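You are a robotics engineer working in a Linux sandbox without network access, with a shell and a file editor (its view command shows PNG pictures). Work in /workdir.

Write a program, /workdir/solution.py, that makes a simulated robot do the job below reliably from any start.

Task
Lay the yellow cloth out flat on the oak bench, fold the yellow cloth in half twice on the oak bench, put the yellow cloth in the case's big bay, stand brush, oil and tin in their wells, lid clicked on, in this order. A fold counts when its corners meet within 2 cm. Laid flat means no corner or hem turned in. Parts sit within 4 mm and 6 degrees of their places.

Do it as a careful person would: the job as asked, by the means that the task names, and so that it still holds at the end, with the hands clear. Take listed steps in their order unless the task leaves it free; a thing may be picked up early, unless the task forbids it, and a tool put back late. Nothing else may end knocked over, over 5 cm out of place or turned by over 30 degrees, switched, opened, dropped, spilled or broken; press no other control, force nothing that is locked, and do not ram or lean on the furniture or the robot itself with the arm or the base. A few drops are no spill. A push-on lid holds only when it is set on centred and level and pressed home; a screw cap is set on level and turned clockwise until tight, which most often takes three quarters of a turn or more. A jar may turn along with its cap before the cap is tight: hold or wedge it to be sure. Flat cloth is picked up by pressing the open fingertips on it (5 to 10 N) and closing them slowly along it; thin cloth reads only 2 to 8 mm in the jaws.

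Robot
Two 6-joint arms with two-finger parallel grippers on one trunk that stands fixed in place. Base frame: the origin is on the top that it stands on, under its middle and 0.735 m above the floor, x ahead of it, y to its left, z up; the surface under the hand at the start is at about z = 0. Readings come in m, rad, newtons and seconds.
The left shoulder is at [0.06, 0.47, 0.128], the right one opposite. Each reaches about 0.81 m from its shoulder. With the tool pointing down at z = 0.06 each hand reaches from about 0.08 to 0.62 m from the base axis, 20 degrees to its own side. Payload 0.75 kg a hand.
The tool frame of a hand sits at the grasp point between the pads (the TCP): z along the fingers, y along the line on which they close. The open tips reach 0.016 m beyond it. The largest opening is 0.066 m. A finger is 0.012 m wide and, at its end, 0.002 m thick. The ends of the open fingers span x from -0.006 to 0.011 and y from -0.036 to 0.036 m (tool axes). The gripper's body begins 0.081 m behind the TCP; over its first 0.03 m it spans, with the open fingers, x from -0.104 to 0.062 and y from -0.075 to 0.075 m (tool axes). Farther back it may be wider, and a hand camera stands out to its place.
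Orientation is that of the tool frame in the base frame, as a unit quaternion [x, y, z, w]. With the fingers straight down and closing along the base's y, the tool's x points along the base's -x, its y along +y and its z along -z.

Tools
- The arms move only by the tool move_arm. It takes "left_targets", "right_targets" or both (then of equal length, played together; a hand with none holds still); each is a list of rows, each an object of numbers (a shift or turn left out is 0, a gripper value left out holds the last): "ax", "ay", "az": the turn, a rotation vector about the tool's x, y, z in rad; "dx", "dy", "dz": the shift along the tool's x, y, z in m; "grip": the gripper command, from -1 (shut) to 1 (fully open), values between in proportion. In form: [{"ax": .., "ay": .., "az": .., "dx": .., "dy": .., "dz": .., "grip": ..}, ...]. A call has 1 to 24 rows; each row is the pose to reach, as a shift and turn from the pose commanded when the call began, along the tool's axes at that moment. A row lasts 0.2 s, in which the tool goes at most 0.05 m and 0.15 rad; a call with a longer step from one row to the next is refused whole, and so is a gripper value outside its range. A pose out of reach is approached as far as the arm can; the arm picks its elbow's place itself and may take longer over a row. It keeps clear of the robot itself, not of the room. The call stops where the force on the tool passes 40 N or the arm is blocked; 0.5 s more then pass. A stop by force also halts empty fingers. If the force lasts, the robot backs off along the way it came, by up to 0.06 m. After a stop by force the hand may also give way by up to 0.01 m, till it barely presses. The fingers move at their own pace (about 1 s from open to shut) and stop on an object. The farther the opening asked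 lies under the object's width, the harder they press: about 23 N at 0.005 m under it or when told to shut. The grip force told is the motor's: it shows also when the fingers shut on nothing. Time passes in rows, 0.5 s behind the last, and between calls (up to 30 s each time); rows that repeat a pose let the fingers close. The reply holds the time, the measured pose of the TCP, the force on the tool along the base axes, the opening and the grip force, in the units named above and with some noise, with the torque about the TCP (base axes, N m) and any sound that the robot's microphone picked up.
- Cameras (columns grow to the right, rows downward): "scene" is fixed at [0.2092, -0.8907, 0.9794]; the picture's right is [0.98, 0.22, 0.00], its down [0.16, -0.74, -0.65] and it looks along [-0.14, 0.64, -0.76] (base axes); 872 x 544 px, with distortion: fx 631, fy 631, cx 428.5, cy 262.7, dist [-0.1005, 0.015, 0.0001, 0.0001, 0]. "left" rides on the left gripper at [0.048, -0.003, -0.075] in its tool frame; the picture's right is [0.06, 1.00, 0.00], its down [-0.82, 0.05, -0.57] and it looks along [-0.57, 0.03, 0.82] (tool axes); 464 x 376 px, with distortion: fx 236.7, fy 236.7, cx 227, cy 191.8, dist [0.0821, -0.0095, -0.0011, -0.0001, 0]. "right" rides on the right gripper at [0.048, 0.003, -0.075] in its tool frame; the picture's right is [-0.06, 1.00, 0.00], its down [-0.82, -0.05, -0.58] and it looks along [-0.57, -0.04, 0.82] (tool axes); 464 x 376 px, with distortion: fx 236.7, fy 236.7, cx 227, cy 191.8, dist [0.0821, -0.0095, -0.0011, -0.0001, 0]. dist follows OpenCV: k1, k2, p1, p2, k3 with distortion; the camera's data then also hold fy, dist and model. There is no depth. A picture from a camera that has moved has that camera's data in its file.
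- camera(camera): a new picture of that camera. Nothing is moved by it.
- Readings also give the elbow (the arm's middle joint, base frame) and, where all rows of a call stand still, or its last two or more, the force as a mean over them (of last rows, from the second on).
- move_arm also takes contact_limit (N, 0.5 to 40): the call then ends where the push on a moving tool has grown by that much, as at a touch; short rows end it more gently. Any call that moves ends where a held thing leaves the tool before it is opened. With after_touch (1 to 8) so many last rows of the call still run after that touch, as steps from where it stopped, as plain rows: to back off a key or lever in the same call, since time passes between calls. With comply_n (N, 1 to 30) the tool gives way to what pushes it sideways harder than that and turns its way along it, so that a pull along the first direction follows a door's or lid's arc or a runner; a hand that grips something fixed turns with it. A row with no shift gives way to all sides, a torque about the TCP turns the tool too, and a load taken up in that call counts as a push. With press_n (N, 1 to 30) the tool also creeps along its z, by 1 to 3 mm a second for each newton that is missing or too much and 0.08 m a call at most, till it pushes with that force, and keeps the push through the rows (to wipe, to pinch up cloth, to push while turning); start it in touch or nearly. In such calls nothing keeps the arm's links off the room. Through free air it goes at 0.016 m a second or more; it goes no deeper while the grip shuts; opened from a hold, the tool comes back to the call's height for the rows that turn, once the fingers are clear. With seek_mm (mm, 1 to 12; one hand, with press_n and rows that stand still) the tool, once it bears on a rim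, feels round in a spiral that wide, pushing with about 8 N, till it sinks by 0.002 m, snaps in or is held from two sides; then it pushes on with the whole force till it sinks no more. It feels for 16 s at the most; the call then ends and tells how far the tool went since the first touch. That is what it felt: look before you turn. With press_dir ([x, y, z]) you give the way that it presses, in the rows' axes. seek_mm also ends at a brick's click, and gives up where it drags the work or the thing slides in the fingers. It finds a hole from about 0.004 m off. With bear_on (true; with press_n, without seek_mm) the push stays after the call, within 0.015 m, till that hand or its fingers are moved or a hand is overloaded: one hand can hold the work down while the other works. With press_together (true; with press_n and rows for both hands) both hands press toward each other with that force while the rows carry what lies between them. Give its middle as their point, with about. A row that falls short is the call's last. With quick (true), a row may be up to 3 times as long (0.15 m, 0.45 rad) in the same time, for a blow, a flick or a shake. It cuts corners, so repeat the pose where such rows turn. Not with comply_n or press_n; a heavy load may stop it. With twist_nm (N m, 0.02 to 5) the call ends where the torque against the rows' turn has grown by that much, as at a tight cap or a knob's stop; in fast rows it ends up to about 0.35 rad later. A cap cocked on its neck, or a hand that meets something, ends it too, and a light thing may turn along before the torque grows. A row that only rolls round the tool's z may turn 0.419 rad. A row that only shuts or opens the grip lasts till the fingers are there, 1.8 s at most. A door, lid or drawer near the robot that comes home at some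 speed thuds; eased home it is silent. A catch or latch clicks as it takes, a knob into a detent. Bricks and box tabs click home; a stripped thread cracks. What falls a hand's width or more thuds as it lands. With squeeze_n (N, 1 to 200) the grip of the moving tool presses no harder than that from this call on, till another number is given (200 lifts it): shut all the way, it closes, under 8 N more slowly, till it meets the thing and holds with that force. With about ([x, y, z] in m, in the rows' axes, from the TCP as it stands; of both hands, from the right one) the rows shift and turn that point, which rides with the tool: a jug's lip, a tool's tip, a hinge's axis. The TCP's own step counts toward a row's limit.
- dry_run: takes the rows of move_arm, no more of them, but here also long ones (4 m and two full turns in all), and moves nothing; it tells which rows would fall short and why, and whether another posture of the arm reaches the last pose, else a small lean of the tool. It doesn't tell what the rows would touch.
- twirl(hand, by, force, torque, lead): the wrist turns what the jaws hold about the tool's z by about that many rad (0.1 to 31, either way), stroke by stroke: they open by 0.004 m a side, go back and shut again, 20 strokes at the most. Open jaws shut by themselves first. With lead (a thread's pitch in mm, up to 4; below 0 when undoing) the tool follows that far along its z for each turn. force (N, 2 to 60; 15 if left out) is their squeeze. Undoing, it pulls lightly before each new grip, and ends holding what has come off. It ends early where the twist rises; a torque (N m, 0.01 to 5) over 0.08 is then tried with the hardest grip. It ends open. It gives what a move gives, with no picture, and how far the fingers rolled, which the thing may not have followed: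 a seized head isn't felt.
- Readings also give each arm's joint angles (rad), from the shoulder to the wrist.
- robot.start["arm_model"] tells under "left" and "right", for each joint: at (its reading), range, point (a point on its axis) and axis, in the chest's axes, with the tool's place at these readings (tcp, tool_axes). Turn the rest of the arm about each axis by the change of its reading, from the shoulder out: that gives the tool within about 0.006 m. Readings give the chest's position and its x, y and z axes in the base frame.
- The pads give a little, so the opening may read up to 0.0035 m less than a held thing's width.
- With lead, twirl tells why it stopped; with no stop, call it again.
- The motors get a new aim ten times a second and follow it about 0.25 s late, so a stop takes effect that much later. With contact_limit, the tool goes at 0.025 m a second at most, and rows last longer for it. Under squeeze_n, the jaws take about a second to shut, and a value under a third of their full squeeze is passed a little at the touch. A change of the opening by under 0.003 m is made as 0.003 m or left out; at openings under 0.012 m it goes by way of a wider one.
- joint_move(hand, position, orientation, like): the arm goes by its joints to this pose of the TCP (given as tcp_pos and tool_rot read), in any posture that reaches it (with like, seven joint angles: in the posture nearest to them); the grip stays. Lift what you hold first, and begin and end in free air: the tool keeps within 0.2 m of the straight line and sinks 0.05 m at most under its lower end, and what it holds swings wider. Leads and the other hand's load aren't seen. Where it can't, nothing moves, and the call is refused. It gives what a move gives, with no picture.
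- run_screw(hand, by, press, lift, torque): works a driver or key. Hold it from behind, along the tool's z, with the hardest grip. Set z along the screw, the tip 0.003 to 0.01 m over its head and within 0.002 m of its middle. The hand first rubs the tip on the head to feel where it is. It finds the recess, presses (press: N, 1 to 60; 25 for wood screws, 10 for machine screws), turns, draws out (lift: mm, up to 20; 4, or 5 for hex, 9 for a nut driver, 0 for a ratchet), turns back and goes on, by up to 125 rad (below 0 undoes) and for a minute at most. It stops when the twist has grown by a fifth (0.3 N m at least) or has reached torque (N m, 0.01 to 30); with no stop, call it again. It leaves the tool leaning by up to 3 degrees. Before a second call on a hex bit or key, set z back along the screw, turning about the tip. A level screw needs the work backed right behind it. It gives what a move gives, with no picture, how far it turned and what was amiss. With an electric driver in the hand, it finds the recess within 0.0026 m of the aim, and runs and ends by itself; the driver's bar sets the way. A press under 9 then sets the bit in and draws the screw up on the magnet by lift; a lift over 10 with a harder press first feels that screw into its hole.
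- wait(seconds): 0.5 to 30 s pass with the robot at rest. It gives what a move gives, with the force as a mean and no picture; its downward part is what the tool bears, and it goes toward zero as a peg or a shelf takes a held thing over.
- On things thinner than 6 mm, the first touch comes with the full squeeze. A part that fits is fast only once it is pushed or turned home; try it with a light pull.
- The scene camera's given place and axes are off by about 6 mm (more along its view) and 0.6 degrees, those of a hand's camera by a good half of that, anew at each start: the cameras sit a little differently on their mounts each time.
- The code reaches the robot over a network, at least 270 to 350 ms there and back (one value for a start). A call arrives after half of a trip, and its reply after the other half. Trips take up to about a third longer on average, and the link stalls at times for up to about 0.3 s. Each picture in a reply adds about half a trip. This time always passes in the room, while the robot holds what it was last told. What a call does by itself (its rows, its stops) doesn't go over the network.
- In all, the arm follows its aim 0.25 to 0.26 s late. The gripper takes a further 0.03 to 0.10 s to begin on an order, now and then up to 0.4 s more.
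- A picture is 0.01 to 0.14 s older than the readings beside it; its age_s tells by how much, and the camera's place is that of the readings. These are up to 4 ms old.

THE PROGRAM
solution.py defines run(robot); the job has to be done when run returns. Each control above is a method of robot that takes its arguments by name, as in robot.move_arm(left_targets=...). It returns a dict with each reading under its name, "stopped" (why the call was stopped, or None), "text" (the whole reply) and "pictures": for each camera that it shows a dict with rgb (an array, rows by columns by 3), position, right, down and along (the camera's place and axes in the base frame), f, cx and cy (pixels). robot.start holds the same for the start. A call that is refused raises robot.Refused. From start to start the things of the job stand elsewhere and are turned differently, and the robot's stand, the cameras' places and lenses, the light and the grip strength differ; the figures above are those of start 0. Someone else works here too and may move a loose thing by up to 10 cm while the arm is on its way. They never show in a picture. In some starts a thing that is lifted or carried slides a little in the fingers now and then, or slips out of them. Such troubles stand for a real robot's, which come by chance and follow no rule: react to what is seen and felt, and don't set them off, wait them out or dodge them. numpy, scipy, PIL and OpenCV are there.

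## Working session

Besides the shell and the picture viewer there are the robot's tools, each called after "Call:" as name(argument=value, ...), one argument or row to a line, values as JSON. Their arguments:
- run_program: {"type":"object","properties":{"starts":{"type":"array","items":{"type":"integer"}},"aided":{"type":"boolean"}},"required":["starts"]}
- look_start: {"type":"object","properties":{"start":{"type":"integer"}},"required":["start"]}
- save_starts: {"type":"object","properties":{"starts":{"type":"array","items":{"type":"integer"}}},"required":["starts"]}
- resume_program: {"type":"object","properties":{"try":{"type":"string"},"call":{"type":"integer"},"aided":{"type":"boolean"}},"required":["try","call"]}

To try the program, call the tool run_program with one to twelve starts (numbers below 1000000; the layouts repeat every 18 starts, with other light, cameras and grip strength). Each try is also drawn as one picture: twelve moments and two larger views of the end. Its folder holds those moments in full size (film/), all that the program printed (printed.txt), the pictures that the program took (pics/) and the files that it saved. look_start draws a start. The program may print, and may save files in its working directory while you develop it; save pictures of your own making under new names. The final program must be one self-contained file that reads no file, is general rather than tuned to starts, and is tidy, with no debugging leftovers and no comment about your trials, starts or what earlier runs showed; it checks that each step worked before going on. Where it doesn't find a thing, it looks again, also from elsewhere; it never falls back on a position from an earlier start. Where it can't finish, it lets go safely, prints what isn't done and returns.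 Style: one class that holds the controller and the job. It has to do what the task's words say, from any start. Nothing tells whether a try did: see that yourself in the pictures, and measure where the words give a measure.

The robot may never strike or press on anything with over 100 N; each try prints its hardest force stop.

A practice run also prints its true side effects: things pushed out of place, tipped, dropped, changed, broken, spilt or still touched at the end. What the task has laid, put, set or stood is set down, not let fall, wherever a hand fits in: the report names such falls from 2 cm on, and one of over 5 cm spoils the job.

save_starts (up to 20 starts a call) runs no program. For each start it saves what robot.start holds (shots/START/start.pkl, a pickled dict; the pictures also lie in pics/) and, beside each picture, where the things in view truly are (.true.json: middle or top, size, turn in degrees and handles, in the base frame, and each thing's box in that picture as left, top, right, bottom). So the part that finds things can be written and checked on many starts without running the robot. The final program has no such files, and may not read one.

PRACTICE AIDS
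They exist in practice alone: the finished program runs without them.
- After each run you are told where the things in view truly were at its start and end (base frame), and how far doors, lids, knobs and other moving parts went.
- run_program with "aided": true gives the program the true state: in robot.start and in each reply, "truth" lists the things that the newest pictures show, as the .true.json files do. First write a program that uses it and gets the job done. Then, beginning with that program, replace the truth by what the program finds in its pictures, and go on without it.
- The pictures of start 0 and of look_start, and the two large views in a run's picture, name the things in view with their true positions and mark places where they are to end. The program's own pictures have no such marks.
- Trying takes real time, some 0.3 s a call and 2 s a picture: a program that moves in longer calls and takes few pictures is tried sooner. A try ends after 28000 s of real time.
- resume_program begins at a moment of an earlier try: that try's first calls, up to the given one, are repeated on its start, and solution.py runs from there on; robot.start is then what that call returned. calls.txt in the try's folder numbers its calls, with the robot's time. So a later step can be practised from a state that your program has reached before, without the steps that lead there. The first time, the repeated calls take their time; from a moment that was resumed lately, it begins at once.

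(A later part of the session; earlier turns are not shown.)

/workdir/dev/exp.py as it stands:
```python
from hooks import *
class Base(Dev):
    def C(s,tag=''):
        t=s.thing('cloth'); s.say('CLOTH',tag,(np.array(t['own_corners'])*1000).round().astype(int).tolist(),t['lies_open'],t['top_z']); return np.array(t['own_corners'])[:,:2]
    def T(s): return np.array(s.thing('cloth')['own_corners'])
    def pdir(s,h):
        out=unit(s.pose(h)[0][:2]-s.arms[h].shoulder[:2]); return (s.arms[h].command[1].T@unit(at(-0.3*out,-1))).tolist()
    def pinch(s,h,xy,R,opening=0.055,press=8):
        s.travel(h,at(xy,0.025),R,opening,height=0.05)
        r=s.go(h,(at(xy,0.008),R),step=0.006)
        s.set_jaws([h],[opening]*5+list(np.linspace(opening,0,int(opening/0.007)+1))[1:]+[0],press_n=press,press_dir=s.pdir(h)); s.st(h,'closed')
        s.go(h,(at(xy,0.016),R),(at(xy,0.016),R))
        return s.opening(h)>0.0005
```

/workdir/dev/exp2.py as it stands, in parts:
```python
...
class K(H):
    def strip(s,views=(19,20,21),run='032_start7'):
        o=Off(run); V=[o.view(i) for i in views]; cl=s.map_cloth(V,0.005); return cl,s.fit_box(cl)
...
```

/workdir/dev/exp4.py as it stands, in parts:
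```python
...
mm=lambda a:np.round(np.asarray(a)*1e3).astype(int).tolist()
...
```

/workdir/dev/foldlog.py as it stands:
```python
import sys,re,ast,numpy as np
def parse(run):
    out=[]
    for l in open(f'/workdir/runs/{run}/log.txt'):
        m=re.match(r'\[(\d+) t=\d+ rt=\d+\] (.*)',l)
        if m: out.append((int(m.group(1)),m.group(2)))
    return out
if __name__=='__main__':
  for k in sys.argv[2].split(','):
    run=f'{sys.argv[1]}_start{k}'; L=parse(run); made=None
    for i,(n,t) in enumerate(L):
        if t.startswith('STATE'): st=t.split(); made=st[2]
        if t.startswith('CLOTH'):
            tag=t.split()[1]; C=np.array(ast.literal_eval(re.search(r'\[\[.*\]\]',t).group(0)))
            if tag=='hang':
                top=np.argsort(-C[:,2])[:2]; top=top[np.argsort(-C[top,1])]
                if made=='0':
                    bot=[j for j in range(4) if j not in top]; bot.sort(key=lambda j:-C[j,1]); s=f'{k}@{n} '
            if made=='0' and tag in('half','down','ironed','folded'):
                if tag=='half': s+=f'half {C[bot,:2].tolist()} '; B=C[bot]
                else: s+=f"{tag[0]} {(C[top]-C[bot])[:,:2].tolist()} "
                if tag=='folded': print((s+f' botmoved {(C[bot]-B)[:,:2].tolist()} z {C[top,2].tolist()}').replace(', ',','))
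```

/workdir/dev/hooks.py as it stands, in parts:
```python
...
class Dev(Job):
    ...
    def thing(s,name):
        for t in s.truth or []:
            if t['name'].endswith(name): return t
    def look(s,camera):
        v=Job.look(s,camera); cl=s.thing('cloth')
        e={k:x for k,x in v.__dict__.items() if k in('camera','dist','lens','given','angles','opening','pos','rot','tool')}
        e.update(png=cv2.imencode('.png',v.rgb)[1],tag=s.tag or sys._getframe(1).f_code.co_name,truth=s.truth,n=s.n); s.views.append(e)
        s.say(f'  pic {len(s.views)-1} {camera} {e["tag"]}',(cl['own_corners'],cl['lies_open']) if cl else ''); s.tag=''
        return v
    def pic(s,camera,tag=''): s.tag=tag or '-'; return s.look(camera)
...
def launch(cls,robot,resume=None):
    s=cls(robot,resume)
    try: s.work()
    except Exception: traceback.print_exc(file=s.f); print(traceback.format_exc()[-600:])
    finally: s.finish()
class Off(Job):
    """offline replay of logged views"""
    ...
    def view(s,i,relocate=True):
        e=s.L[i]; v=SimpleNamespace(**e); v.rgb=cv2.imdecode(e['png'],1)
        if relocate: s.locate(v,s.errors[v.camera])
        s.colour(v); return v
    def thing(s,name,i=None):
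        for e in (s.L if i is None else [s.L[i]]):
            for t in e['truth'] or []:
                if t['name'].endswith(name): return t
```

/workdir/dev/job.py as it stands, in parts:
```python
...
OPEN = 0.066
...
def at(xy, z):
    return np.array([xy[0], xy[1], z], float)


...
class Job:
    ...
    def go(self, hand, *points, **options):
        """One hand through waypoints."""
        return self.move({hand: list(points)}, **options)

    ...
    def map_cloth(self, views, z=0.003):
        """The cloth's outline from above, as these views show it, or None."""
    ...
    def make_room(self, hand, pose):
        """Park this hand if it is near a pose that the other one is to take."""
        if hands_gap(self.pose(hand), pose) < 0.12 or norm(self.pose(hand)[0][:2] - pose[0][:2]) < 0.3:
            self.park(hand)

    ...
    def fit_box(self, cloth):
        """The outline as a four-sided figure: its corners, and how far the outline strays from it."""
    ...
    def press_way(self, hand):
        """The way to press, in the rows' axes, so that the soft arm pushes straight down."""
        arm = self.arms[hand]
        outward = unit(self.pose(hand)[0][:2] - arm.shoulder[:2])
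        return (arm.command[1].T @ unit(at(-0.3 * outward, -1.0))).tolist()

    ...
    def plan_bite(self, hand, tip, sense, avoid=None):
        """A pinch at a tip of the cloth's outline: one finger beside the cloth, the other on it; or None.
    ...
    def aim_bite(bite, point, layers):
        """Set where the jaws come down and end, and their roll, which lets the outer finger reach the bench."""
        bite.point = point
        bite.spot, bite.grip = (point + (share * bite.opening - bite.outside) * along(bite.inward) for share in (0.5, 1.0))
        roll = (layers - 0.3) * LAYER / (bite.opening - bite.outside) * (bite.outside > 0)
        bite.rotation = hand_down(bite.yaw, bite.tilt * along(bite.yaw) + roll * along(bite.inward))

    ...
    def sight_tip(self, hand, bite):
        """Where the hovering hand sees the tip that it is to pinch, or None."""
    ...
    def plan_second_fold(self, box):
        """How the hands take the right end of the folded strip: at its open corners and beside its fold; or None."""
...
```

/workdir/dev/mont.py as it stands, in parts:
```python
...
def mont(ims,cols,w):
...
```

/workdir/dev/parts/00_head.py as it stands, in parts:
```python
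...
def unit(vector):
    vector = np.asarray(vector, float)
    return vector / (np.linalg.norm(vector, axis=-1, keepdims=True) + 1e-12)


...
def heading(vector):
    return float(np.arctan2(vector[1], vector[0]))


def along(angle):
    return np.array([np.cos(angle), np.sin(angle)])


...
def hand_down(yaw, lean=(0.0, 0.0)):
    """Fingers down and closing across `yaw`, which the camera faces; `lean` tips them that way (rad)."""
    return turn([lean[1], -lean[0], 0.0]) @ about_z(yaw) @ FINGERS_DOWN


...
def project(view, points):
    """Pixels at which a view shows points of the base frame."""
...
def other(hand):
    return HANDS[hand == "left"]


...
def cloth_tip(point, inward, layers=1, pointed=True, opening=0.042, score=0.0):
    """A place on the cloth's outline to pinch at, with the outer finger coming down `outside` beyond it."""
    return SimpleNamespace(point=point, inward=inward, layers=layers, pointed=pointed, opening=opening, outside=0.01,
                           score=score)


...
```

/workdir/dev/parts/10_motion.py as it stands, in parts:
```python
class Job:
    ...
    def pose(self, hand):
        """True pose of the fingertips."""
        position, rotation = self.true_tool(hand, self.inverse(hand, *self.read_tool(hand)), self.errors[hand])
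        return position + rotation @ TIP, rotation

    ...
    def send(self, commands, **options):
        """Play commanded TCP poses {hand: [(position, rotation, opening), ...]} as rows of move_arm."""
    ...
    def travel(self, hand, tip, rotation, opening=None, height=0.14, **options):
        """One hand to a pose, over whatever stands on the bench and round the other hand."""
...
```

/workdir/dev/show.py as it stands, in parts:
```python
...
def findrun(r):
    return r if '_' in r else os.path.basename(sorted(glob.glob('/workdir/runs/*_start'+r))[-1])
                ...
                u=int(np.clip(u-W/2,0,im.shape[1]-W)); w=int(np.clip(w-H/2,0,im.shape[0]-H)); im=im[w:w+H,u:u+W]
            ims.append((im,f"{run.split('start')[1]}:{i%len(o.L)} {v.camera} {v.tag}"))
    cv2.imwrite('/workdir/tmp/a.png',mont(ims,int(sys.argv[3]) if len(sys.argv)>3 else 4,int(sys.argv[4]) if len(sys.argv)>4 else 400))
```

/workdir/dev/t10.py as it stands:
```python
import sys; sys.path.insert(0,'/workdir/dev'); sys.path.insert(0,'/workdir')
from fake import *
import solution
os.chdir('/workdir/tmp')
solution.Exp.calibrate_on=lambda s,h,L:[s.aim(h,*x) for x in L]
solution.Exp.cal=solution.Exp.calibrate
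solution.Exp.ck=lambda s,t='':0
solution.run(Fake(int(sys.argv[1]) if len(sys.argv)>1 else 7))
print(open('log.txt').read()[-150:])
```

View /workdir/tmp/a.png

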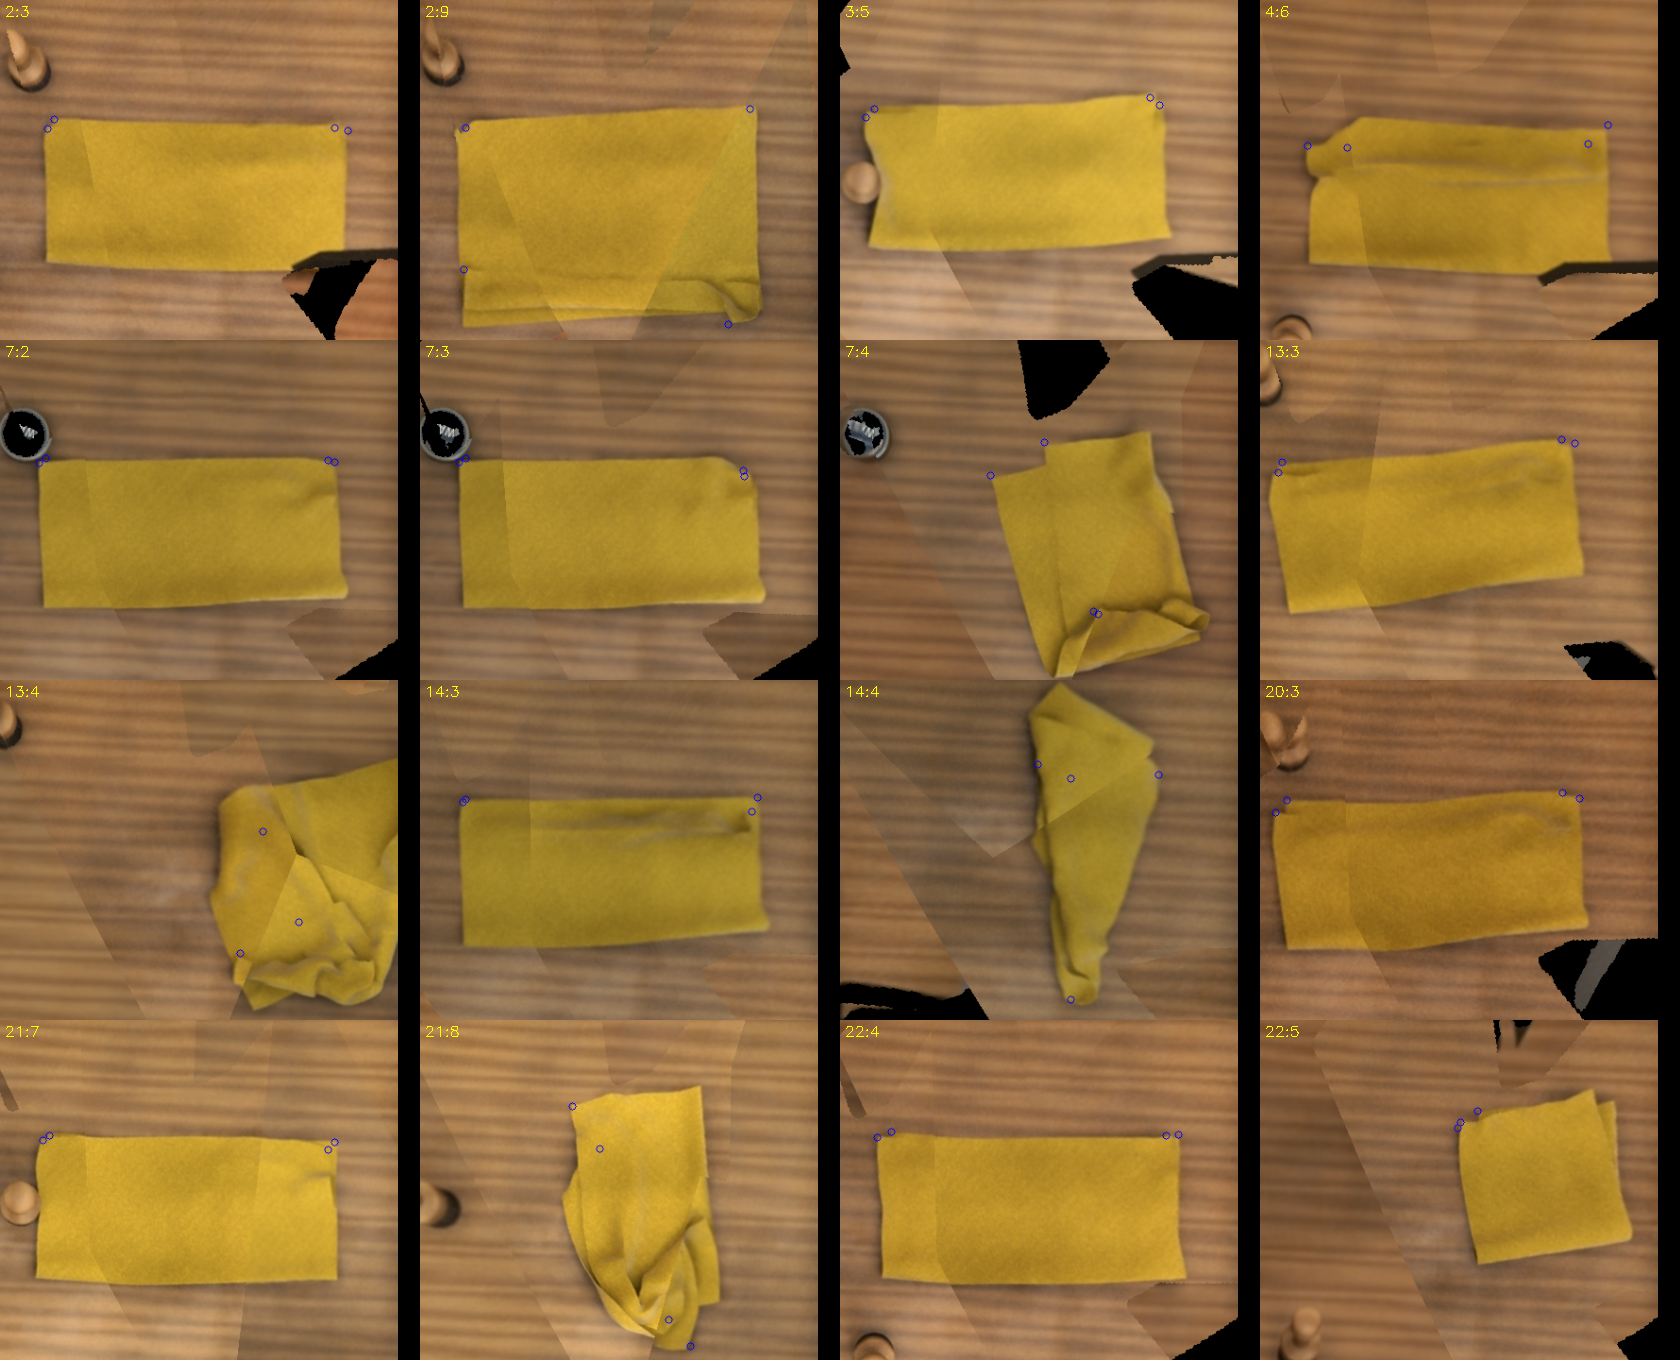

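```bash
cd /workdir && cat > dev/seg.py <<'E'
import sys,re
from foldlog import parse
def seg(run,a,b,skip='GAPS|CHECKPOINT|pic |sighted'):
    for n,t in parse(run):
        if a<=n<=b and not re.search(skip,t):
            t=re.sub(r"'stops so far[^']*',? ?|np.float64|array",'',t)
            if t.strip() in("! []","! ['']"): continue
            print(n,re.sub(r' +',' ',t).replace(', ',',')[:150])
if __name__=='__main__':
    for a in sys.argv[2:]:
        k,lo,hi=a.split(':'); print('==',k); seg(f'{sys.argv[1]}_start{k}',int(lo),int(hi))
E
cd dev; python3 seg.py 040 7:88:140 13:121:157 14:125:148 21:312:348 13:330:371
```

```text
== 7
91 closed left [ 0.3011 -0.0671 0.0064] off [-17.1 9.3 -3.6] F [8.8,-10.7,11.2] open 0.0024 33.0
92 pinch left [ 0.328 -0.0815] yaw -2.04 tilt 0.45 extra 0.0 True 0.0021
106 CLOTH survey [[334,221,1],[315,-74,1],[321,-73,1],[330,228,13]] 0.5 0.017
106 STATE seen 1 made 1 area 0.048 open 0.5 ([314,149,315,159],13,[5,0,18,2],[2.0,2.0,2.5,1.9])
110 closed left [ 0.2996 -0.0489 0.0054] off [-14.8 10.6 -4.6] F [9.2,-12.1,10.6] open 0.0028 11.8
111 pinch left [ 0.3241 -0.0648] yaw -2.07 tilt 0.3 extra 0.0 True 0.0028
116 closed right [ 0.2121 -0.0611 0.0078] off [ 1.2 17.6 -2.2] F [-0.9,-10.0,12.6] open 0.0053 3.0
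117 pinch right [ 0.2113 -0.0898] yaw 0.03 tilt 0.45 extra 0.0 True 0.0018
118 CLOTH hang [[420,74,55],[464,-2,341],[457,3,341],[447,100,82]] 0.11 0.354
122 corner left [0.3561 0.0425] True 1.791928771109559
123 CLOTH half [[360,46,1],[198,-3,133],[193,3,137],[310,113,1]] 0.31 0.153
128 corner left [0.344 0.0546] True 1.7312140279287882
129 CLOTH half [[348,58,2],[196,-4,135],[193,2,140],[316,111,1]] 0.3 0.153
134 corner left [0.3179 0.0795] False 1.9985697802773208
135 corner right [ 0.3325 -0.0442] True 0.8681684848538771
135 CLOTH half [[351,53,1],[199,-3,133],[195,3,138],[317,110,1]] 0.32 0.154
== 13
124 closed left [ 0.3238 -0.0381 0.0057] off [-14.9 9.3 -4.3] F [10.3,-12.4,10.8] open 0.0015 33.3
125 pinch left [ 0.3487 -0.052 ] yaw -2.0 tilt 0.3 extra 0.0 True 0.0014
130 closed right [ 0.2391 -0.0404 0.0083] off [-0.7 17.5 -1.7] F [-0.5,-9.3,11.5] open 0.002 33.5
131 pinch right [ 0.2409 -0.0689] yaw 0.11 tilt 0.45 extra 0.0 True 0.002
132 CLOTH hang [[449,-44,237],[436,12,335],[433,-49,41],[480,-140,6]] 0.11 0.348
136 corner left [0.2795 0.0809] False 1.7915047731377411
137 corner right [ 0.3733 -0.137 ] False 1.4931759759522492
137 CLOTH half [[225,-31,54],[178,18,156],[266,73,1],[389,-173,19]] 0.42 0.156
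142 corner left [0.361 0.0049] True 2.5580506451932177
143 corner right [ 0.3685 -0.1417] False 1.5640831413446266
143 CLOTH half [[227,-44,46],[176,14,150],[300,-14,10],[382,-173,23]] 0.38 0.153
148 corner left [0.3532 0.0228] True 2.66946282813575
149 corner right [ 0.3703 -0.1392] False 1.5820396952086264
149 CLOTH half [[225,-42,44],[177,16,147],[303,-8,8],[384,-173,23]] 0.39 0.151
== 14
128 closed left [ 0.3084 -0.0707 0.0052] off [-14. 10.1 -4.8] F [9.8,-11.4,11.0] open 0.0086 7.2
129 pinch left [ 0.3321 -0.086 ] yaw -2.07 tilt 0.45 extra 0.0 True 0.0016
134 closed right [ 0.222 -0.0706 0.0072] off [ 2.1 17. -2.8] F [-1.0,-9.7,12.4] open 0.0067 5.0
135 pinch right [ 0.2202 -0.0986] yaw 0.03 tilt 0.45 extra 0.0 True 0.0059
136  ! ['stopped in row 4 (right hand): the held thing left the tool; the commanded pose is now the measured one']
136 CLOTH hang [[334,209,1],[330,-98,1],[309,-69,70],[336,204,10]] 0.49 0.083
141 corner left [0.4591 0.0439] True 2.0755179562004527
142 corner right [ 0.416 -0.043] True 2.1461852502304515
142 CLOTH half [[370,60,1],[359,-68,3],[190,3,147],[356,25,11]] 0.26 0.16
== 21
316 closed left [ 0.3064 -0.0677 0.0057] off [-13.5 8.8 -4.3] F [11.1,-12.2,10.4] open 0.002 27.6
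317 pinch left [ 0.3294 -0.0819] yaw -2.09 tilt 0.45 extra 0.0 True 0.002
322 closed right [ 0.2157 -0.0305 0.0085] off [ 3.4 17.3 -1.5] F [-1.3,-10.7,10.3] open 0.0008 1.4
323 pinch right [ 0.2126 -0.0588] yaw 0.02 tilt 0.45 extra 0.0 True 0.0008
325 CLOTH hang [[432,97,56],[441,8,333],[452,16,350],[413,92,70]] 0.11 0.35
329 corner left [0.3681 0.0703] False 1.3289678163303869
330 corner right [ 0.3495 -0.0257] True 0.30426181447542455
330 CLOTH half [[358,100,10],[180,8,134],[190,3,154],[333,121,11]] 0.32 0.154
335 corner left [0.3799 0.0685] False 1.3212231913396453
336 corner right [ 0.3588 -0.0226] True 0.3053604023441713
336 CLOTH half [[366,105,6],[184,7,133],[193,2,152],[337,123,11]] 0.31 0.152
341 corner left [0.3719 0.0583] True 1.0059842518975142
342 corner right [ 0.346 -0.0192] True 0.36866892291862463
342 CLOTH half [[365,107,1],[183,8,132],[192,3,151],[323,77,1]] 0.29 0.151
== 13
333 closed left [ 0.3231 -0.0362 0.0057] off [-15.8 10.4 -4.3] F [10.7,-12.6,12.4] open 0.0017 32.5
334 pinch left [ 0.3487 -0.0516] yaw -2.04 tilt 0.3 extra 0.0 True 0.0017
339 closed right [ 0.2233 -0.0338 0.0076] off [ 3. 19.2 -2.4] F [-1.1,-7.9,10.3] open 0.0041 4.0
340 pinch right [ 0.221 -0.064] yaw 0.06 tilt 0.3 extra 0.0 True 0.0015
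341 CLOTH hang [[451,-2,328],[437,37,43],[423,29,40],[445,8,345]] 0.07 0.346
345 corner left [0.3458 0.062 ] True 2.360734384540422
346 corner right [ 0.3554 -0.0833] True 1.9767951864147892
346 CLOTH half [[188,6,138],[348,62,3],[338,64,6],[186,13,158]] 0.3 0.158
348 CLOTH down [[335,46,9],[350,63,1],[340,63,4],[338,53,29]] 0.25 0.029
348  left [0.3357 0.05 0.0146] off [-2.1 3.6 -1.4] F [-4.0,4.8,2.0] open 0.0015 33.5
348  right [ 0.3454 -0.0489 0.0163] off [1.2 1.4 0.3] F [-5.7,-6.0,2.5] open 0.0015 33.0
350 CLOTH folded [[349,61,11],[350,63,1],[340,63,4],[344,62,21]] 0.25 0.021
354 CLOTH survey [[349,61,11],[350,63,1],[340,63,4],[344,62,21]] 0.25 0.021
354 STATE seen 2 made 2 area 0.0238 open 0.25 ([154,157,157,153],4,[5,1,9,8],[2.0,1.7,2.4,2.0])
359 closed right [ 0.331 -0.0639 0.0063] off [-15. 11.4 -7.7] F [5.8,1.6,13.6] open 0.002 8.4
360 pinch right [ 0.3578 -0.0845] yaw 0.91 tilt 0.0 extra 0.0 True 0.002
364 CLOTH bay [[452,-312,1],[347,-41,7],[356,-45,3],[454,-313,6]] 0.39 0.04
371 CLOTH survey [[452,-312,1],[347,-41,7],[356,-45,3],[454,-313,6]] 0.39 0.04
371 STATE seen None made None area 0.0362 open 0.39 ([220,132,294,175],18,[1,10,1,7],[3.1,2.3,1.9,1.9])
371 END
```

```bash
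cd /workdir && cat >> dev/exp4.py <<'E'
class N(M):
    def old(s,run,n):
        o=Off(run); m=[m for m in o.maps if o.L[m['views'][-1]]['n']==n][0]
        cl=s.map_cloth([o.view(i) for i in m['views']],0.003+LAYER*(s.made or 0)); return cl,s.fit_box(cl)
    def slow_pinch(s,hand,bite,force=8,stages=(0.0,.3,.55,.8,1.0)):
        s.travel(hand, at(bite.spot, 0.0) - 0.06 * bite.rotation[:, 2], bite.rotation, OPEN, height=0.09)
        s.aim_bite(bite, s.sight_tip(hand,bite), bite.layers)
        spot, rotation, opening = bite.spot, bite.rotation, bite.opening
        s.go(hand, *[(at(spot, z), rotation, opening) for z in (0.035, 0.006 + LAYER * bite.layers)], step=0.008)
        last=0
        for st in stages:
            position, axes = s.arms[hand].command
            shares=np.zeros(4) if st==0 else np.linspace(last,st,4)[1:]
            s.send({hand: [(position + (share-last) * at(bite.grip - spot, 0.0), axes, (1 - share) * opening) for share in shares]}, press_n=force, press_dir=s.press_way(hand),bear_on=True)
            last=st; s.st(hand,f'stage {st}'); s.C(); s.pic(hand,f'{st}')
        for z in (0.025,0.06,0.12):
            s.go(hand,(at(bite.grip+0.3*(z-.025)*along(bite.inward),z),rotation),step=0.02); s.C(f'z{z}'); s.pic(hand,f'z{z}')
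E
cat > solution.py <<'E'
import sys; sys.path.insert(0,'/workdir/dev')
from exp4 import *
class Exp(N):
    def work(s):
        cl,box=s.old('040_start13',120)
        b=s.plan_second_fold(box)
        s.make_room('right',(at(b.left.spot,.05),b.left.rotation))
        s.slow_pinch('left',b.left)
        s.go('left',(at(b.left.grip,.025),b.waiting),step=.02)
        s.slow_pinch('right',b.right)
def run(robot): launch(Exp,robot,'/workdir/runs/040_start13/ck_120.pkl')
E
sed -i 's/^solution.Exp.ck=.*/solution.Exp.ck=lambda s,t="":0\nsolution.Exp.sight_tip=lambda s,h,b:b.point/' dev/t10.py; python3 dev/t10.py 13
```

```text
 rt=1]   pic 15 right z0.12 ([[0.206, 0.069, 0.001], [0.161, -0.026, 0.001], [0.299, -0.038, 0.001], [0.265, 0.174, 0.002]], 0.3)
[165 t=85 rt=1] END
```

Call:
resume_program(
  try="040_start13",
  call=120,
  aided=true,
)

```text
start 13: the program ran to its end; ended at 312 s after 39 calls; force stops 0; side effects: care cloth is still touched; picture: runs/041_start13/film.png
truly, at the start (base frame, m): yellow cloth middle [0.238, 0.033, 0.016], its own corners [[0.206, 0.069, 0.001], [0.161, -0.026, 0.001], [0.299, -0.038, 0.001], [0.265, 0.174, 0.002]], 30% lying open; oak bench top [0.225, 0.035, 0.0], turned -90.0 degrees; small wax tin middle [-0.005, 0.255, 0.013], turned 74.0 degrees; small oil bottle middle [0.24, 0.317, 0.04], turned -78.0 degrees; round polish brush middle [0.412, 0.261, 0.032], turned -137.0 degrees; small wax tin lid middle [0.277, 0.457, 0.006], turned 69.0 degrees; small carton of corners middle [0.59, -0.481, 0.025], turned -86.0 degrees; small carton of zip pulls middle [0.59, -0.403, 0.029], turned -90.0 degrees; small carton of sliders middle [0.59, -0.325, 0.033], turned -93.0 degrees; care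 case middle [0.24, -0.29, 0.016], turned -90.0 degrees; small carton of toggles middle [0.59, 0.331, 0.025], turned -85.0 degrees; small carton of clasps middle [0.59, 0.409, 0.029], turned -93.0 degrees
truly, at the end (base frame, m): yellow cloth middle [0.263, 0.076, 0.023], its own corners [[0.313, -0.068, 0.032], [0.321, -0.043, 0.024], [0.322, 0.222, 0.003], [0.325, 0.227, 0.001]], 40% lying open; case's big bay top [0.287, -0.29, 0.005], turned -90.0 degrees; small wax tin middle [-0.005, 0.255, 0.013], turned 74.0 degrees; small oil bottle middle [0.24, 0.317, 0.04], turned -78.0 degrees; round polish brush middle [0.412, 0.261, 0.032], turned -137.0 degrees; small wax tin lid middle [0.277, 0.457, 0.006], turned 69.0 degrees; care case middle [0.24, -0.29, 0.016], turned -90.0 degrees; small carton of sliders middle [0.59, -0.325, 0.033], turned -93.0 degrees; small carton of zip pulls middle [0.59, -0.403, 0.029], turned -90.0 degrees
```

```bash
cd /workdir/dev; python3 seg.py 041 13:0:400; python3 - <<'E'
from hooks import *
from mont import mont
o=Off('041_start13'); ims=[]
for i in range(len(o.L)):
    v=o.view(i); im=v.rgb[...,::-1].copy(); cl=o.thing('cloth',i)
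    for k,(u,w) in enumerate(project(v,cl['own_corners'])):
        if abs(u)<2000 and abs(w)<2000: cv2.circle(im,(int(u),int(w)),3,(255,0,0),1); cv2.putText(im,str(k),(int(u)+4,int(w)-4),0,.4,(255,0,0),1)
    ims.append((cv2.resize(im[70:290,90:370],None,fx=1.5,fy=1.5,interpolation=cv2.INTER_CUBIC),f'{v.camera} {v.tag}'))
cv2.imwrite('/workdir/tmp/a.png',mont(ims,5,400))
E
```

```text
== 13
124 stage 0.0 left [ 0.3389 -0.048 0.0063] off [ 0.1 1.6 -3.7] F [-6.2,11.4,7.1] open 0.0412 0.0
124 CLOTH [[350,-65,1],[352,-51,6],[319,250,8],[330,246,1]] 0.5 0.016
126 stage 0.3 left [ 0.34 -0.0481 0.0058] off [ 1.2 1.6 -4.2] F [12.9,-17.1,10.1] open 0.03 3.2
126 CLOTH [[349,-65,1],[356,-50,5],[319,250,8],[330,246,1]] 0.5 0.016
128 stage 0.55 left [ 0.3316 -0.0434 0.0053] off [-7.2 6.2 -4.7] F [-1.1,4.2,9.6] open 0.0195 0.0
128 CLOTH [[341,-61,1],[347,-42,9],[319,250,8],[330,246,1]] 0.5 0.016
130 stage 0.8 left [ 0.3277 -0.0433 0.0053] off [-11.1 6.4 -4.7] F [10.3,-11.6,13.2] open 0.008 0.1
130 CLOTH [[333,-54,0],[337,-40,15],[319,250,8],[330,246,1]] 0.49 0.016
132 stage 1.0 left [ 0.3234 -0.0419 0.0059] off [-15.4 7.8 -4.1] F [10.2,-12.5,12.2] open 0.0017 9.7
132 CLOTH [[326,-50,0],[331,-37,17],[320,249,8],[330,244,1]] 0.49 0.017
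134 CLOTH z0.025 [[343,-57,1],[326,-34,23],[320,249,8],[330,244,1]] 0.5 0.023
136 CLOTH z0.06 [[344,-58,1],[318,-33,66],[320,249,8],[330,244,1]] 0.49 0.066
138 CLOTH z0.12 [[344,-58,1],[302,-25,131],[327,242,3],[331,244,1]] 0.49 0.131
144 stage 0.0 right [ 0.2379 -0.0636 0.0086] off [-2.3 -1.7 -1.4] F [-4.2,0.6,18.4] open 0.042 1.4
144 CLOTH [[345,-59,1],[333,-36,33],[328,239,3],[331,243,1]] 0.5 0.033
146 stage 0.3 right [ 0.2389 -0.0642 0.0081] off [-1.3 -2.3 -1.9] F [-2.9,-14.2,10.3] open 0.0305 2.6
146 CLOTH [[345,-59,1],[333,-36,33],[328,239,3],[331,243,1]] 0.5 0.033
148 stage 0.55 right [ 0.2387 -0.0595 0.0076] off [-1.5 2.4 -2.4] F [-2.5,-14.8,11.2] open 0.0195 2.4
148 CLOTH [[345,-59,1],[333,-36,32],[328,239,3],[331,243,1]] 0.5 0.032
150 stage 0.8 right [ 0.2395 -0.0516 0.0079] off [-0.7 10.3 -2.1] F [-0.8,-10.2,11.2] open 0.0087 19.2
150 CLOTH [[338,-74,1],[333,-36,32],[319,225,3],[322,230,1]] 0.46 0.032
152 stage 1.0 right [ 0.2398 -0.0469 0.0079] off [-0.4 15. -2.1] F [0.2,-9.9,10.1] open 0.0084 18.0
152 CLOTH [[336,-74,1],[333,-36,32],[319,225,3],[322,230,1]] 0.45 0.032
154 CLOTH z0.025 [[327,-74,1],[333,-36,32],[320,225,3],[322,230,1]] 0.45 0.033
156 CLOTH z0.06 [[327,-77,4],[330,-37,32],[320,225,3],[322,230,1]] 0.44 0.062
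158 CLOTH z0.12 [[313,-68,32],[321,-42,23],[322,222,3],[325,227,1]] 0.4 0.115
159 END
```

View /workdir/tmp/a.png

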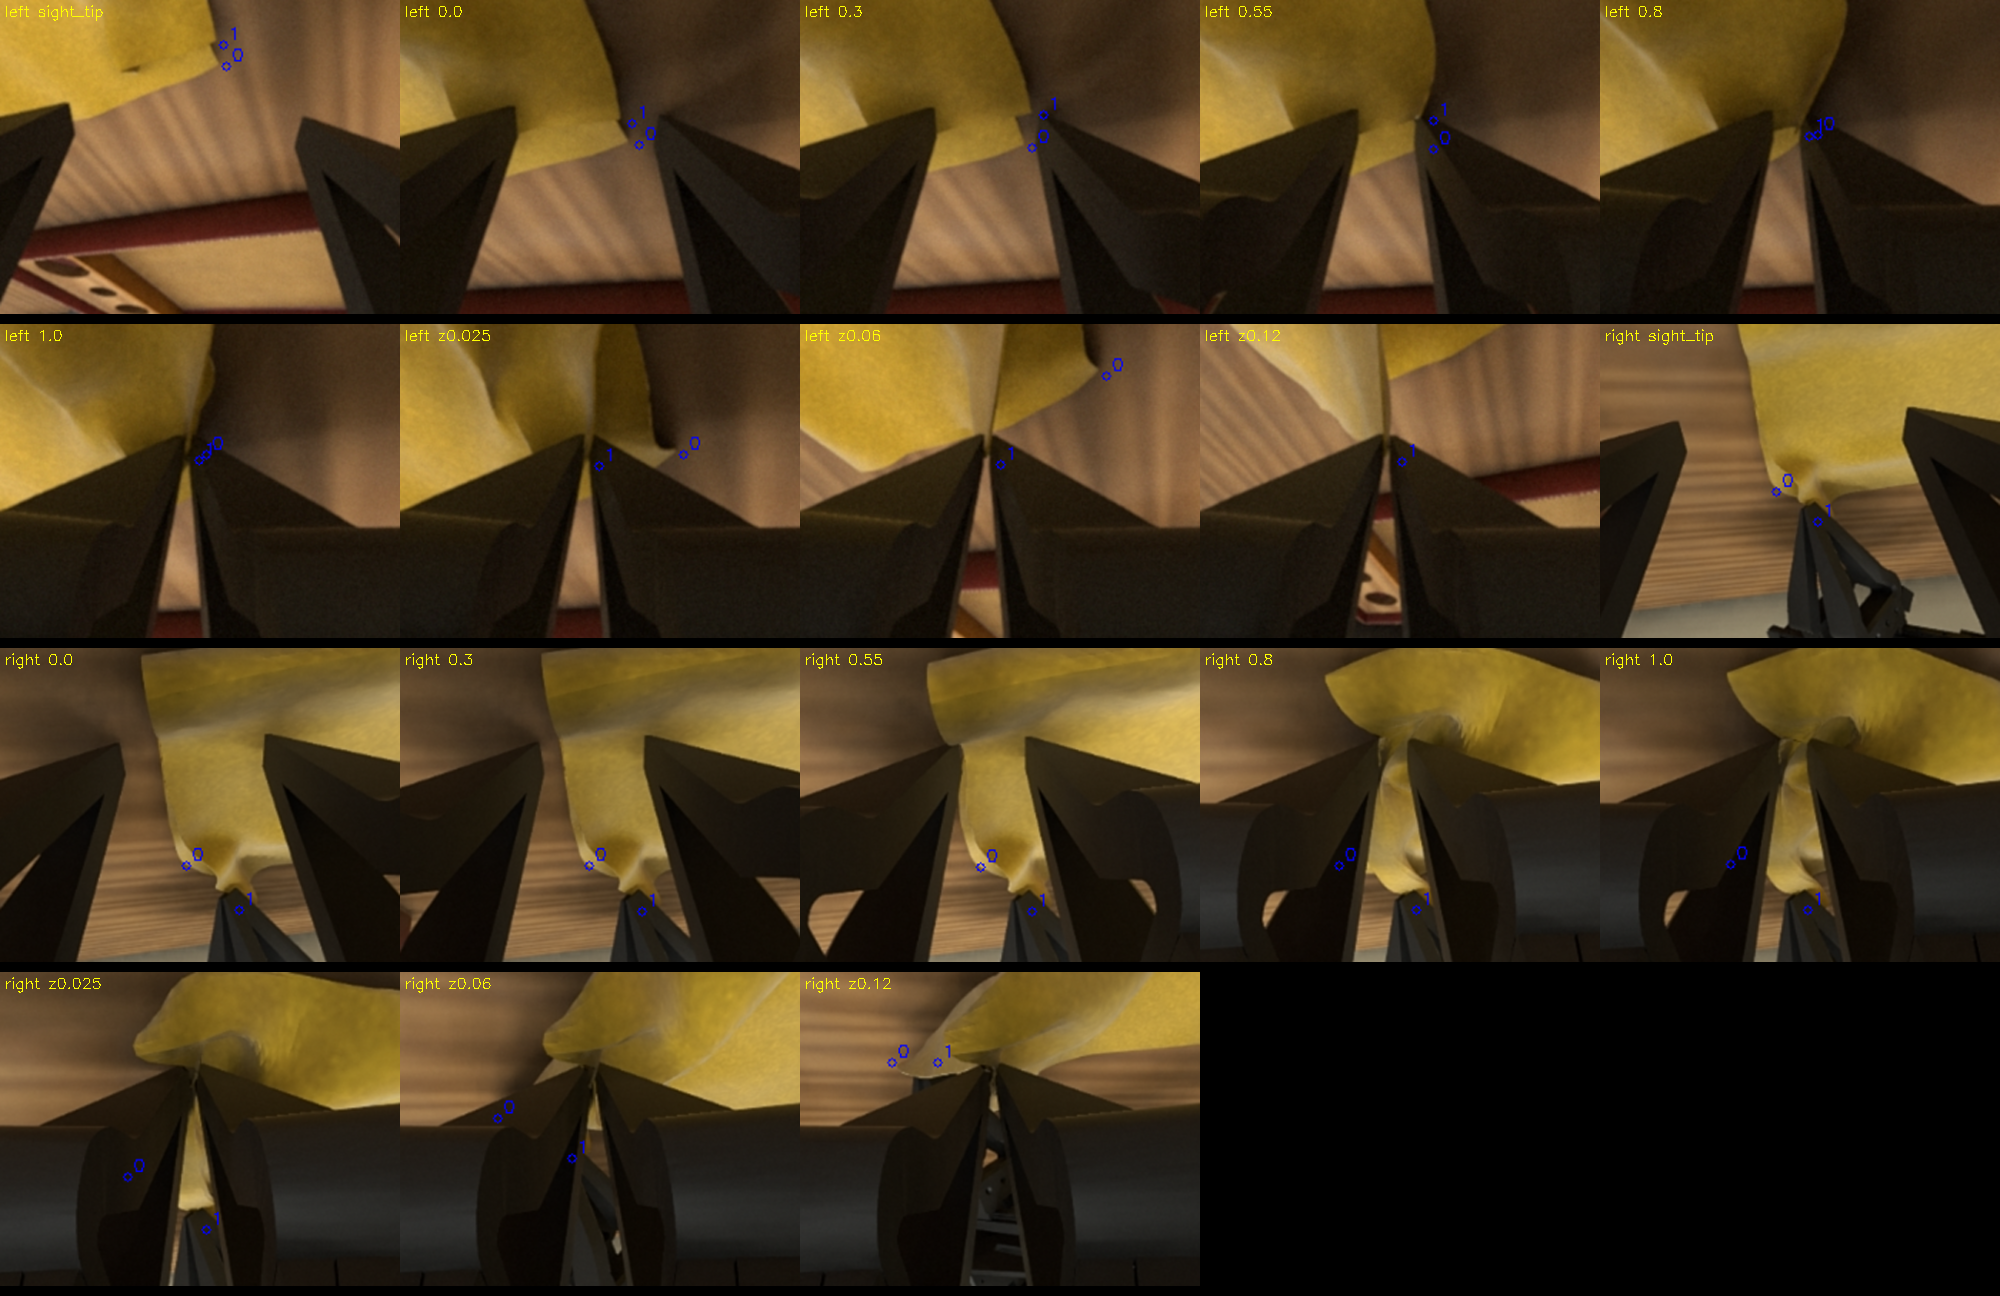

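```bash
cd /workdir
grep -h "^\[.*\] pinch" runs/040_start*/log.txt | awk '{print $(NF-1), $(NF-2)}' | sort | uniq -c
cat >> dev/exp4.py <<'E'
    def edge_trial(s,hand,point,inward,sense,opening=0.06,outside=0.008,roll=0.06,force=8,pics=True,lift=0.09):
        tip=cloth_tip(np.array(point),inward,2,False,opening); tip.outside=outside
        b=s.plan_bite(hand,tip,sense); s.make_room(other(hand),(at(b.spot,.05),b.rotation))
        s.travel(hand, at(b.spot, 0.06), b.rotation, OPEN, height=0.09)
        s.aim_bite(b, s.sight_tip(hand,b), 2)
        R=hand_down(b.yaw,b.tilt*along(b.yaw)+roll*along(inward)); s.C('before')
        s.go(hand, *[(at(b.spot, z), R, opening) for z in (0.035, 0.008)], step=0.008)
        position, axes = s.arms[hand].command
        shares = np.r_[np.zeros(4), np.linspace(0, 1, int(opening / 0.007) + 1), np.ones(3)]
        s.send({hand: [(position + share * at(b.grip - b.spot, 0.0), axes, (1 - share) * opening) for share in shares]}, press_n=force, press_dir=s.press_way(hand))
        s.st(hand,f'closed tilt {b.tilt} grip {mm(b.grip)}'); s.C('closed'); pics and s.pic(hand,'closed')
        g=s.pose(hand)[0][:2]
        s.go(hand,(at(g,0.025),R),(at(g+0.025*along(inward),lift),R),step=0.015); s.C('up'); s.pic(hand,'up')
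        s.go(hand,(at(g,0.025),R),(at(g,0.01),R),step=0.015)
        s.go(hand,(at(g-0.012*along(inward),0.01),R,0.024),(at(g-0.02*along(inward),0.02),R,0.024),(at(g-0.04*along(inward),0.035),R,0.024),(at(g-0.04*along(inward),0.06),R,OPEN),step=0.006); s.C('released')
        pics and s.pic(hand,'rel')
E
cat > solution.py <<'E'
import sys; sys.path.insert(0,'/workdir/dev')
from exp4 import *
class Exp(N):
    def work(s):
        cl,box=s.old('040_start13',120)
        c=box.corners; far,near=(c[np.argmax(c@w)] for w in ([1,-1],[-1,-1])); ac=unit(far-near); inw=heading(ac)+np.pi/2
        for op in (0.06,0.05,0.042): s.edge_trial('right',far-0.024*ac,inw,1,op)
        far,near=(c[np.argmax(c@w)] for w in ([1,1],[-1,1])); ac=unit(far-near); inw=heading(ac)-np.pi/2
        for op in (0.042,0.05,0.06): s.edge_trial('left',far-0.024*ac,inw,-1,op)
def run(robot): launch(Exp,robot,'/workdir/runs/040_start13/ck_120.pkl')
E
python3 dev/t10.py 13
cat > dev/close.py <<'E'
from hooks import *
from mont import mont
from show import findrun
ims=[]
for run in sys.argv[1].split(','):
  o=Off(findrun(run))
  for i in (eval(sys.argv[4]) if len(sys.argv)>4 else range(len(o.L))):
    if i>=len(o.L): continue
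    v=o.view(i); im=v.rgb[...,::-1].copy(); cl=o.thing('cloth',i)
    if v.camera=='scene': continue
    if cl:
      for k,(u,w) in enumerate(project(v,cl['own_corners'])):
        if abs(u)<2000 and abs(w)<2000: cv2.circle(im,(int(u),int(w)),3,(255,0,0),1); cv2.putText(im,str(k),(int(u)+4,int(w)-4),0,.4,(255,0,0),1)
    ims.append((im[0:250,50:410],f'{i} {v.camera} {v.tag}'))
cv2.imwrite('/workdir/tmp/a.png',mont(ims,int(sys.argv[2]),int(sys.argv[3])))
E
```

```text
     18 False 0.0
     15 False 1.0
     15 True -0.7
    147 True 0.0
      3 True 1.0
32 rt=2]   pic 17 left rel ([[0.206, 0.069, 0.001], [0.161, -0.026, 0.001], [0.299, -0.038, 0.001], [0.265, 0.174, 0.002]], 0.3)
[194 t=232 rt=2] END
```

Call:
resume_program(
  try="040_start13",
  call=120,
  aided=true,
)

```text
start 13: the program ran to its end; ended at 398 s after 65 calls; force stops 0; side effects: none; picture: runs/042_start13/film.png
truly, at the start (base frame, m): yellow cloth middle [0.238, 0.033, 0.016], its own corners [[0.206, 0.069, 0.001], [0.161, -0.026, 0.001], [0.299, -0.038, 0.001], [0.265, 0.174, 0.002]], 30% lying open; oak bench top [0.225, 0.035, 0.0], turned -90.0 degrees; small wax tin middle [-0.005, 0.255, 0.013], turned 74.0 degrees; small oil bottle middle [0.24, 0.317, 0.04], turned -78.0 degrees; round polish brush middle [0.412, 0.261, 0.032], turned -137.0 degrees; small wax tin lid middle [0.277, 0.457, 0.006], turned 69.0 degrees; small carton of corners middle [0.59, -0.481, 0.025], turned -86.0 degrees; small carton of zip pulls middle [0.59, -0.403, 0.029], turned -90.0 degrees; small carton of sliders middle [0.59, -0.325, 0.033], turned -93.0 degrees; care case middle [0.24, -0.29, 0.016], turned -90.0 degrees; small carton of toggles middle [0.59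, 0.331, 0.025], turned -85.0 degrees; small carton of clasps middle [0.59, 0.409, 0.029], turned -93.0 degrees
truly, at the end (base frame, m): yellow cloth middle [0.287, 0.082, 0.006], its own corners [[0.347, -0.025, 0.001], [0.365, -0.051, 0.001], [0.34, 0.231, 0.004], [0.346, 0.222, 0.001]], 44% lying open; oak bench top [0.225, 0.035, 0.0], turned -90.0 degrees; case's big bay top [0.287, -0.29, 0.005], turned -90.0 degrees; small wax tin middle [-0.005, 0.255, 0.013], turned 74.0 degrees; small oil bottle middle [0.24, 0.317, 0.04], turned -78.0 degrees; round polish brush middle [0.412, 0.261, 0.032], turned -137.0 degrees; small carton of corners middle [0.59, -0.481, 0.025], turned -86.0 degrees; small carton of toggles middle [0.59, 0.331, 0.025], turned -85.0 degrees; small carton of zip pulls middle [0.59, -0.403, 0.029], turned -90.0 degrees; small carton of clasps middle [0.59, 0.409, 0.029], turned -93.0 degrees; small carton of sliders middle [0.59, -0.325, 0.033], turned -93.0 degrees; small carton of strap ends middle [0.59, 0.487, 0.033], turned -91.0 degrees; care case middle [0.24, -0.29, 0.016], turned -90.0 degrees; small carton of key rings middle [0.59, 0.565, 0.025], turned -86.0 degrees
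```

```bash
cd /workdir/dev; python3 seg.py 042 13:0:400; python3 close.py 13 6 330
```

```text
== 13
124 CLOTH before [[350,-64,1],[354,-50,6],[319,250,8],[330,246,1]] 0.5 0.017
126 closed tilt 0.0 grip [325,-12] right [ 0.3286 -0.0153 0.0058] off [ 0. 26.1 -2.2] F [-3.8,-10.6,11.9] open 0.0077 10.1
126 CLOTH closed [[347,-21,2],[354,-11,31],[320,250,8],[330,246,1]] 0.47 0.031
128 CLOTH up [[341,2,72],[344,5,104],[319,250,8],[330,246,1]] 0.43 0.104
131 CLOTH released [[348,-49,2],[361,-33,30],[326,241,7],[336,237,1]] 0.48 0.03
134 CLOTH before [[348,-49,2],[361,-33,30],[326,241,7],[336,237,1]] 0.48 0.03
136 closed tilt 0.0 grip [325,-3] right [ 0.3266 -0.0058 0.0059] off [-0.6 21.8 -2.1] F [-4.7,-12.0,11.8] open 0.0029 3.7
136 CLOTH closed [[345,-9,3],[361,-3,42],[328,238,8],[338,234,1]] 0.45 0.043
138 CLOTH up [[339,10,72],[354,18,113],[327,238,8],[338,234,1]] 0.41 0.114
141 CLOTH released [[351,-46,1],[371,-39,25],[328,238,8],[338,234,1]] 0.46 0.033
144 CLOTH before [[351,-46,1],[371,-39,25],[328,238,8],[338,234,1]] 0.46 0.033
146 closed tilt 0.0 grip [325,-6] right [ 0.3255 -0.0081 0.0058] off [-1.6 18.5 -2.2] F [-3.4,-9.6,11.5] open 0.0027 11.1
146 CLOTH closed [[346,-12,10],[363,-11,23],[328,238,8],[338,234,1]] 0.44 0.033
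148 CLOTH up [[342,8,78],[359,9,91],[327,240,8],[338,235,1]] 0.4 0.1
151 CLOTH released [[346,-30,1],[361,-53,14],[331,235,8],[341,229,1]] 0.45 0.038
157 CLOTH before [[346,-30,1],[361,-53,14],[331,235,8],[341,229,1]] 0.45 0.038
159 closed tilt 0.0 grip [309,211] left [0.3077 0.2139 0.0039] off [ 2.1 -17.9 -4.1] F [-4.6,8.1,11.5] open 0.0017 32.3
159 CLOTH closed [[347,-27,1],[363,-52,4],[342,213,12],[341,225,1]] 0.44 0.037
161 CLOTH up [[347,-27,1],[363,-52,4],[340,183,85],[341,229,1]] 0.43 0.093
164 CLOTH released [[347,-27,1],[363,-52,4],[334,230,17],[341,229,1]] 0.46 0.037
167 CLOTH before [[347,-27,1],[363,-52,4],[334,230,17],[341,229,1]] 0.46 0.037
169 closed tilt 0.0 grip [312,195] left [0.3114 0.1978 0.0038] off [ 3.8 -22.2 -4.2] F [-3.8,7.5,9.4] open 0.0059 24.4
169 CLOTH closed [[347,-25,1],[364,-50,1],[335,206,21],[329,212,11]] 0.42 0.036
171 CLOTH up [[347,-25,1],[364,-50,1],[341,177,94],[338,189,77]] 0.38 0.107
174 CLOTH released [[347,-25,1],[364,-50,1],[328,243,3],[343,226,1]] 0.45 0.035
177 CLOTH before [[347,-25,1],[364,-50,1],[328,243,3],[343,226,1]] 0.45 0.035
179 closed tilt 0.0 grip [313,191] left [0.3131 0.1945 0.0039] off [ 5.6 -26.5 -4.1] F [-5.1,8.1,11.2] open 0.0021 32.7
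179 CLOTH closed [[347,-25,1],[365,-51,1],[341,203,17],[340,208,10]] 0.41 0.035
181 CLOTH up [[347,-25,1],[365,-51,1],[344,183,91],[345,185,83]] 0.38 0.102
184 CLOTH released [[347,-25,1],[365,-51,1],[340,231,4],[346,222,1]] 0.44 0.035
185 END
```

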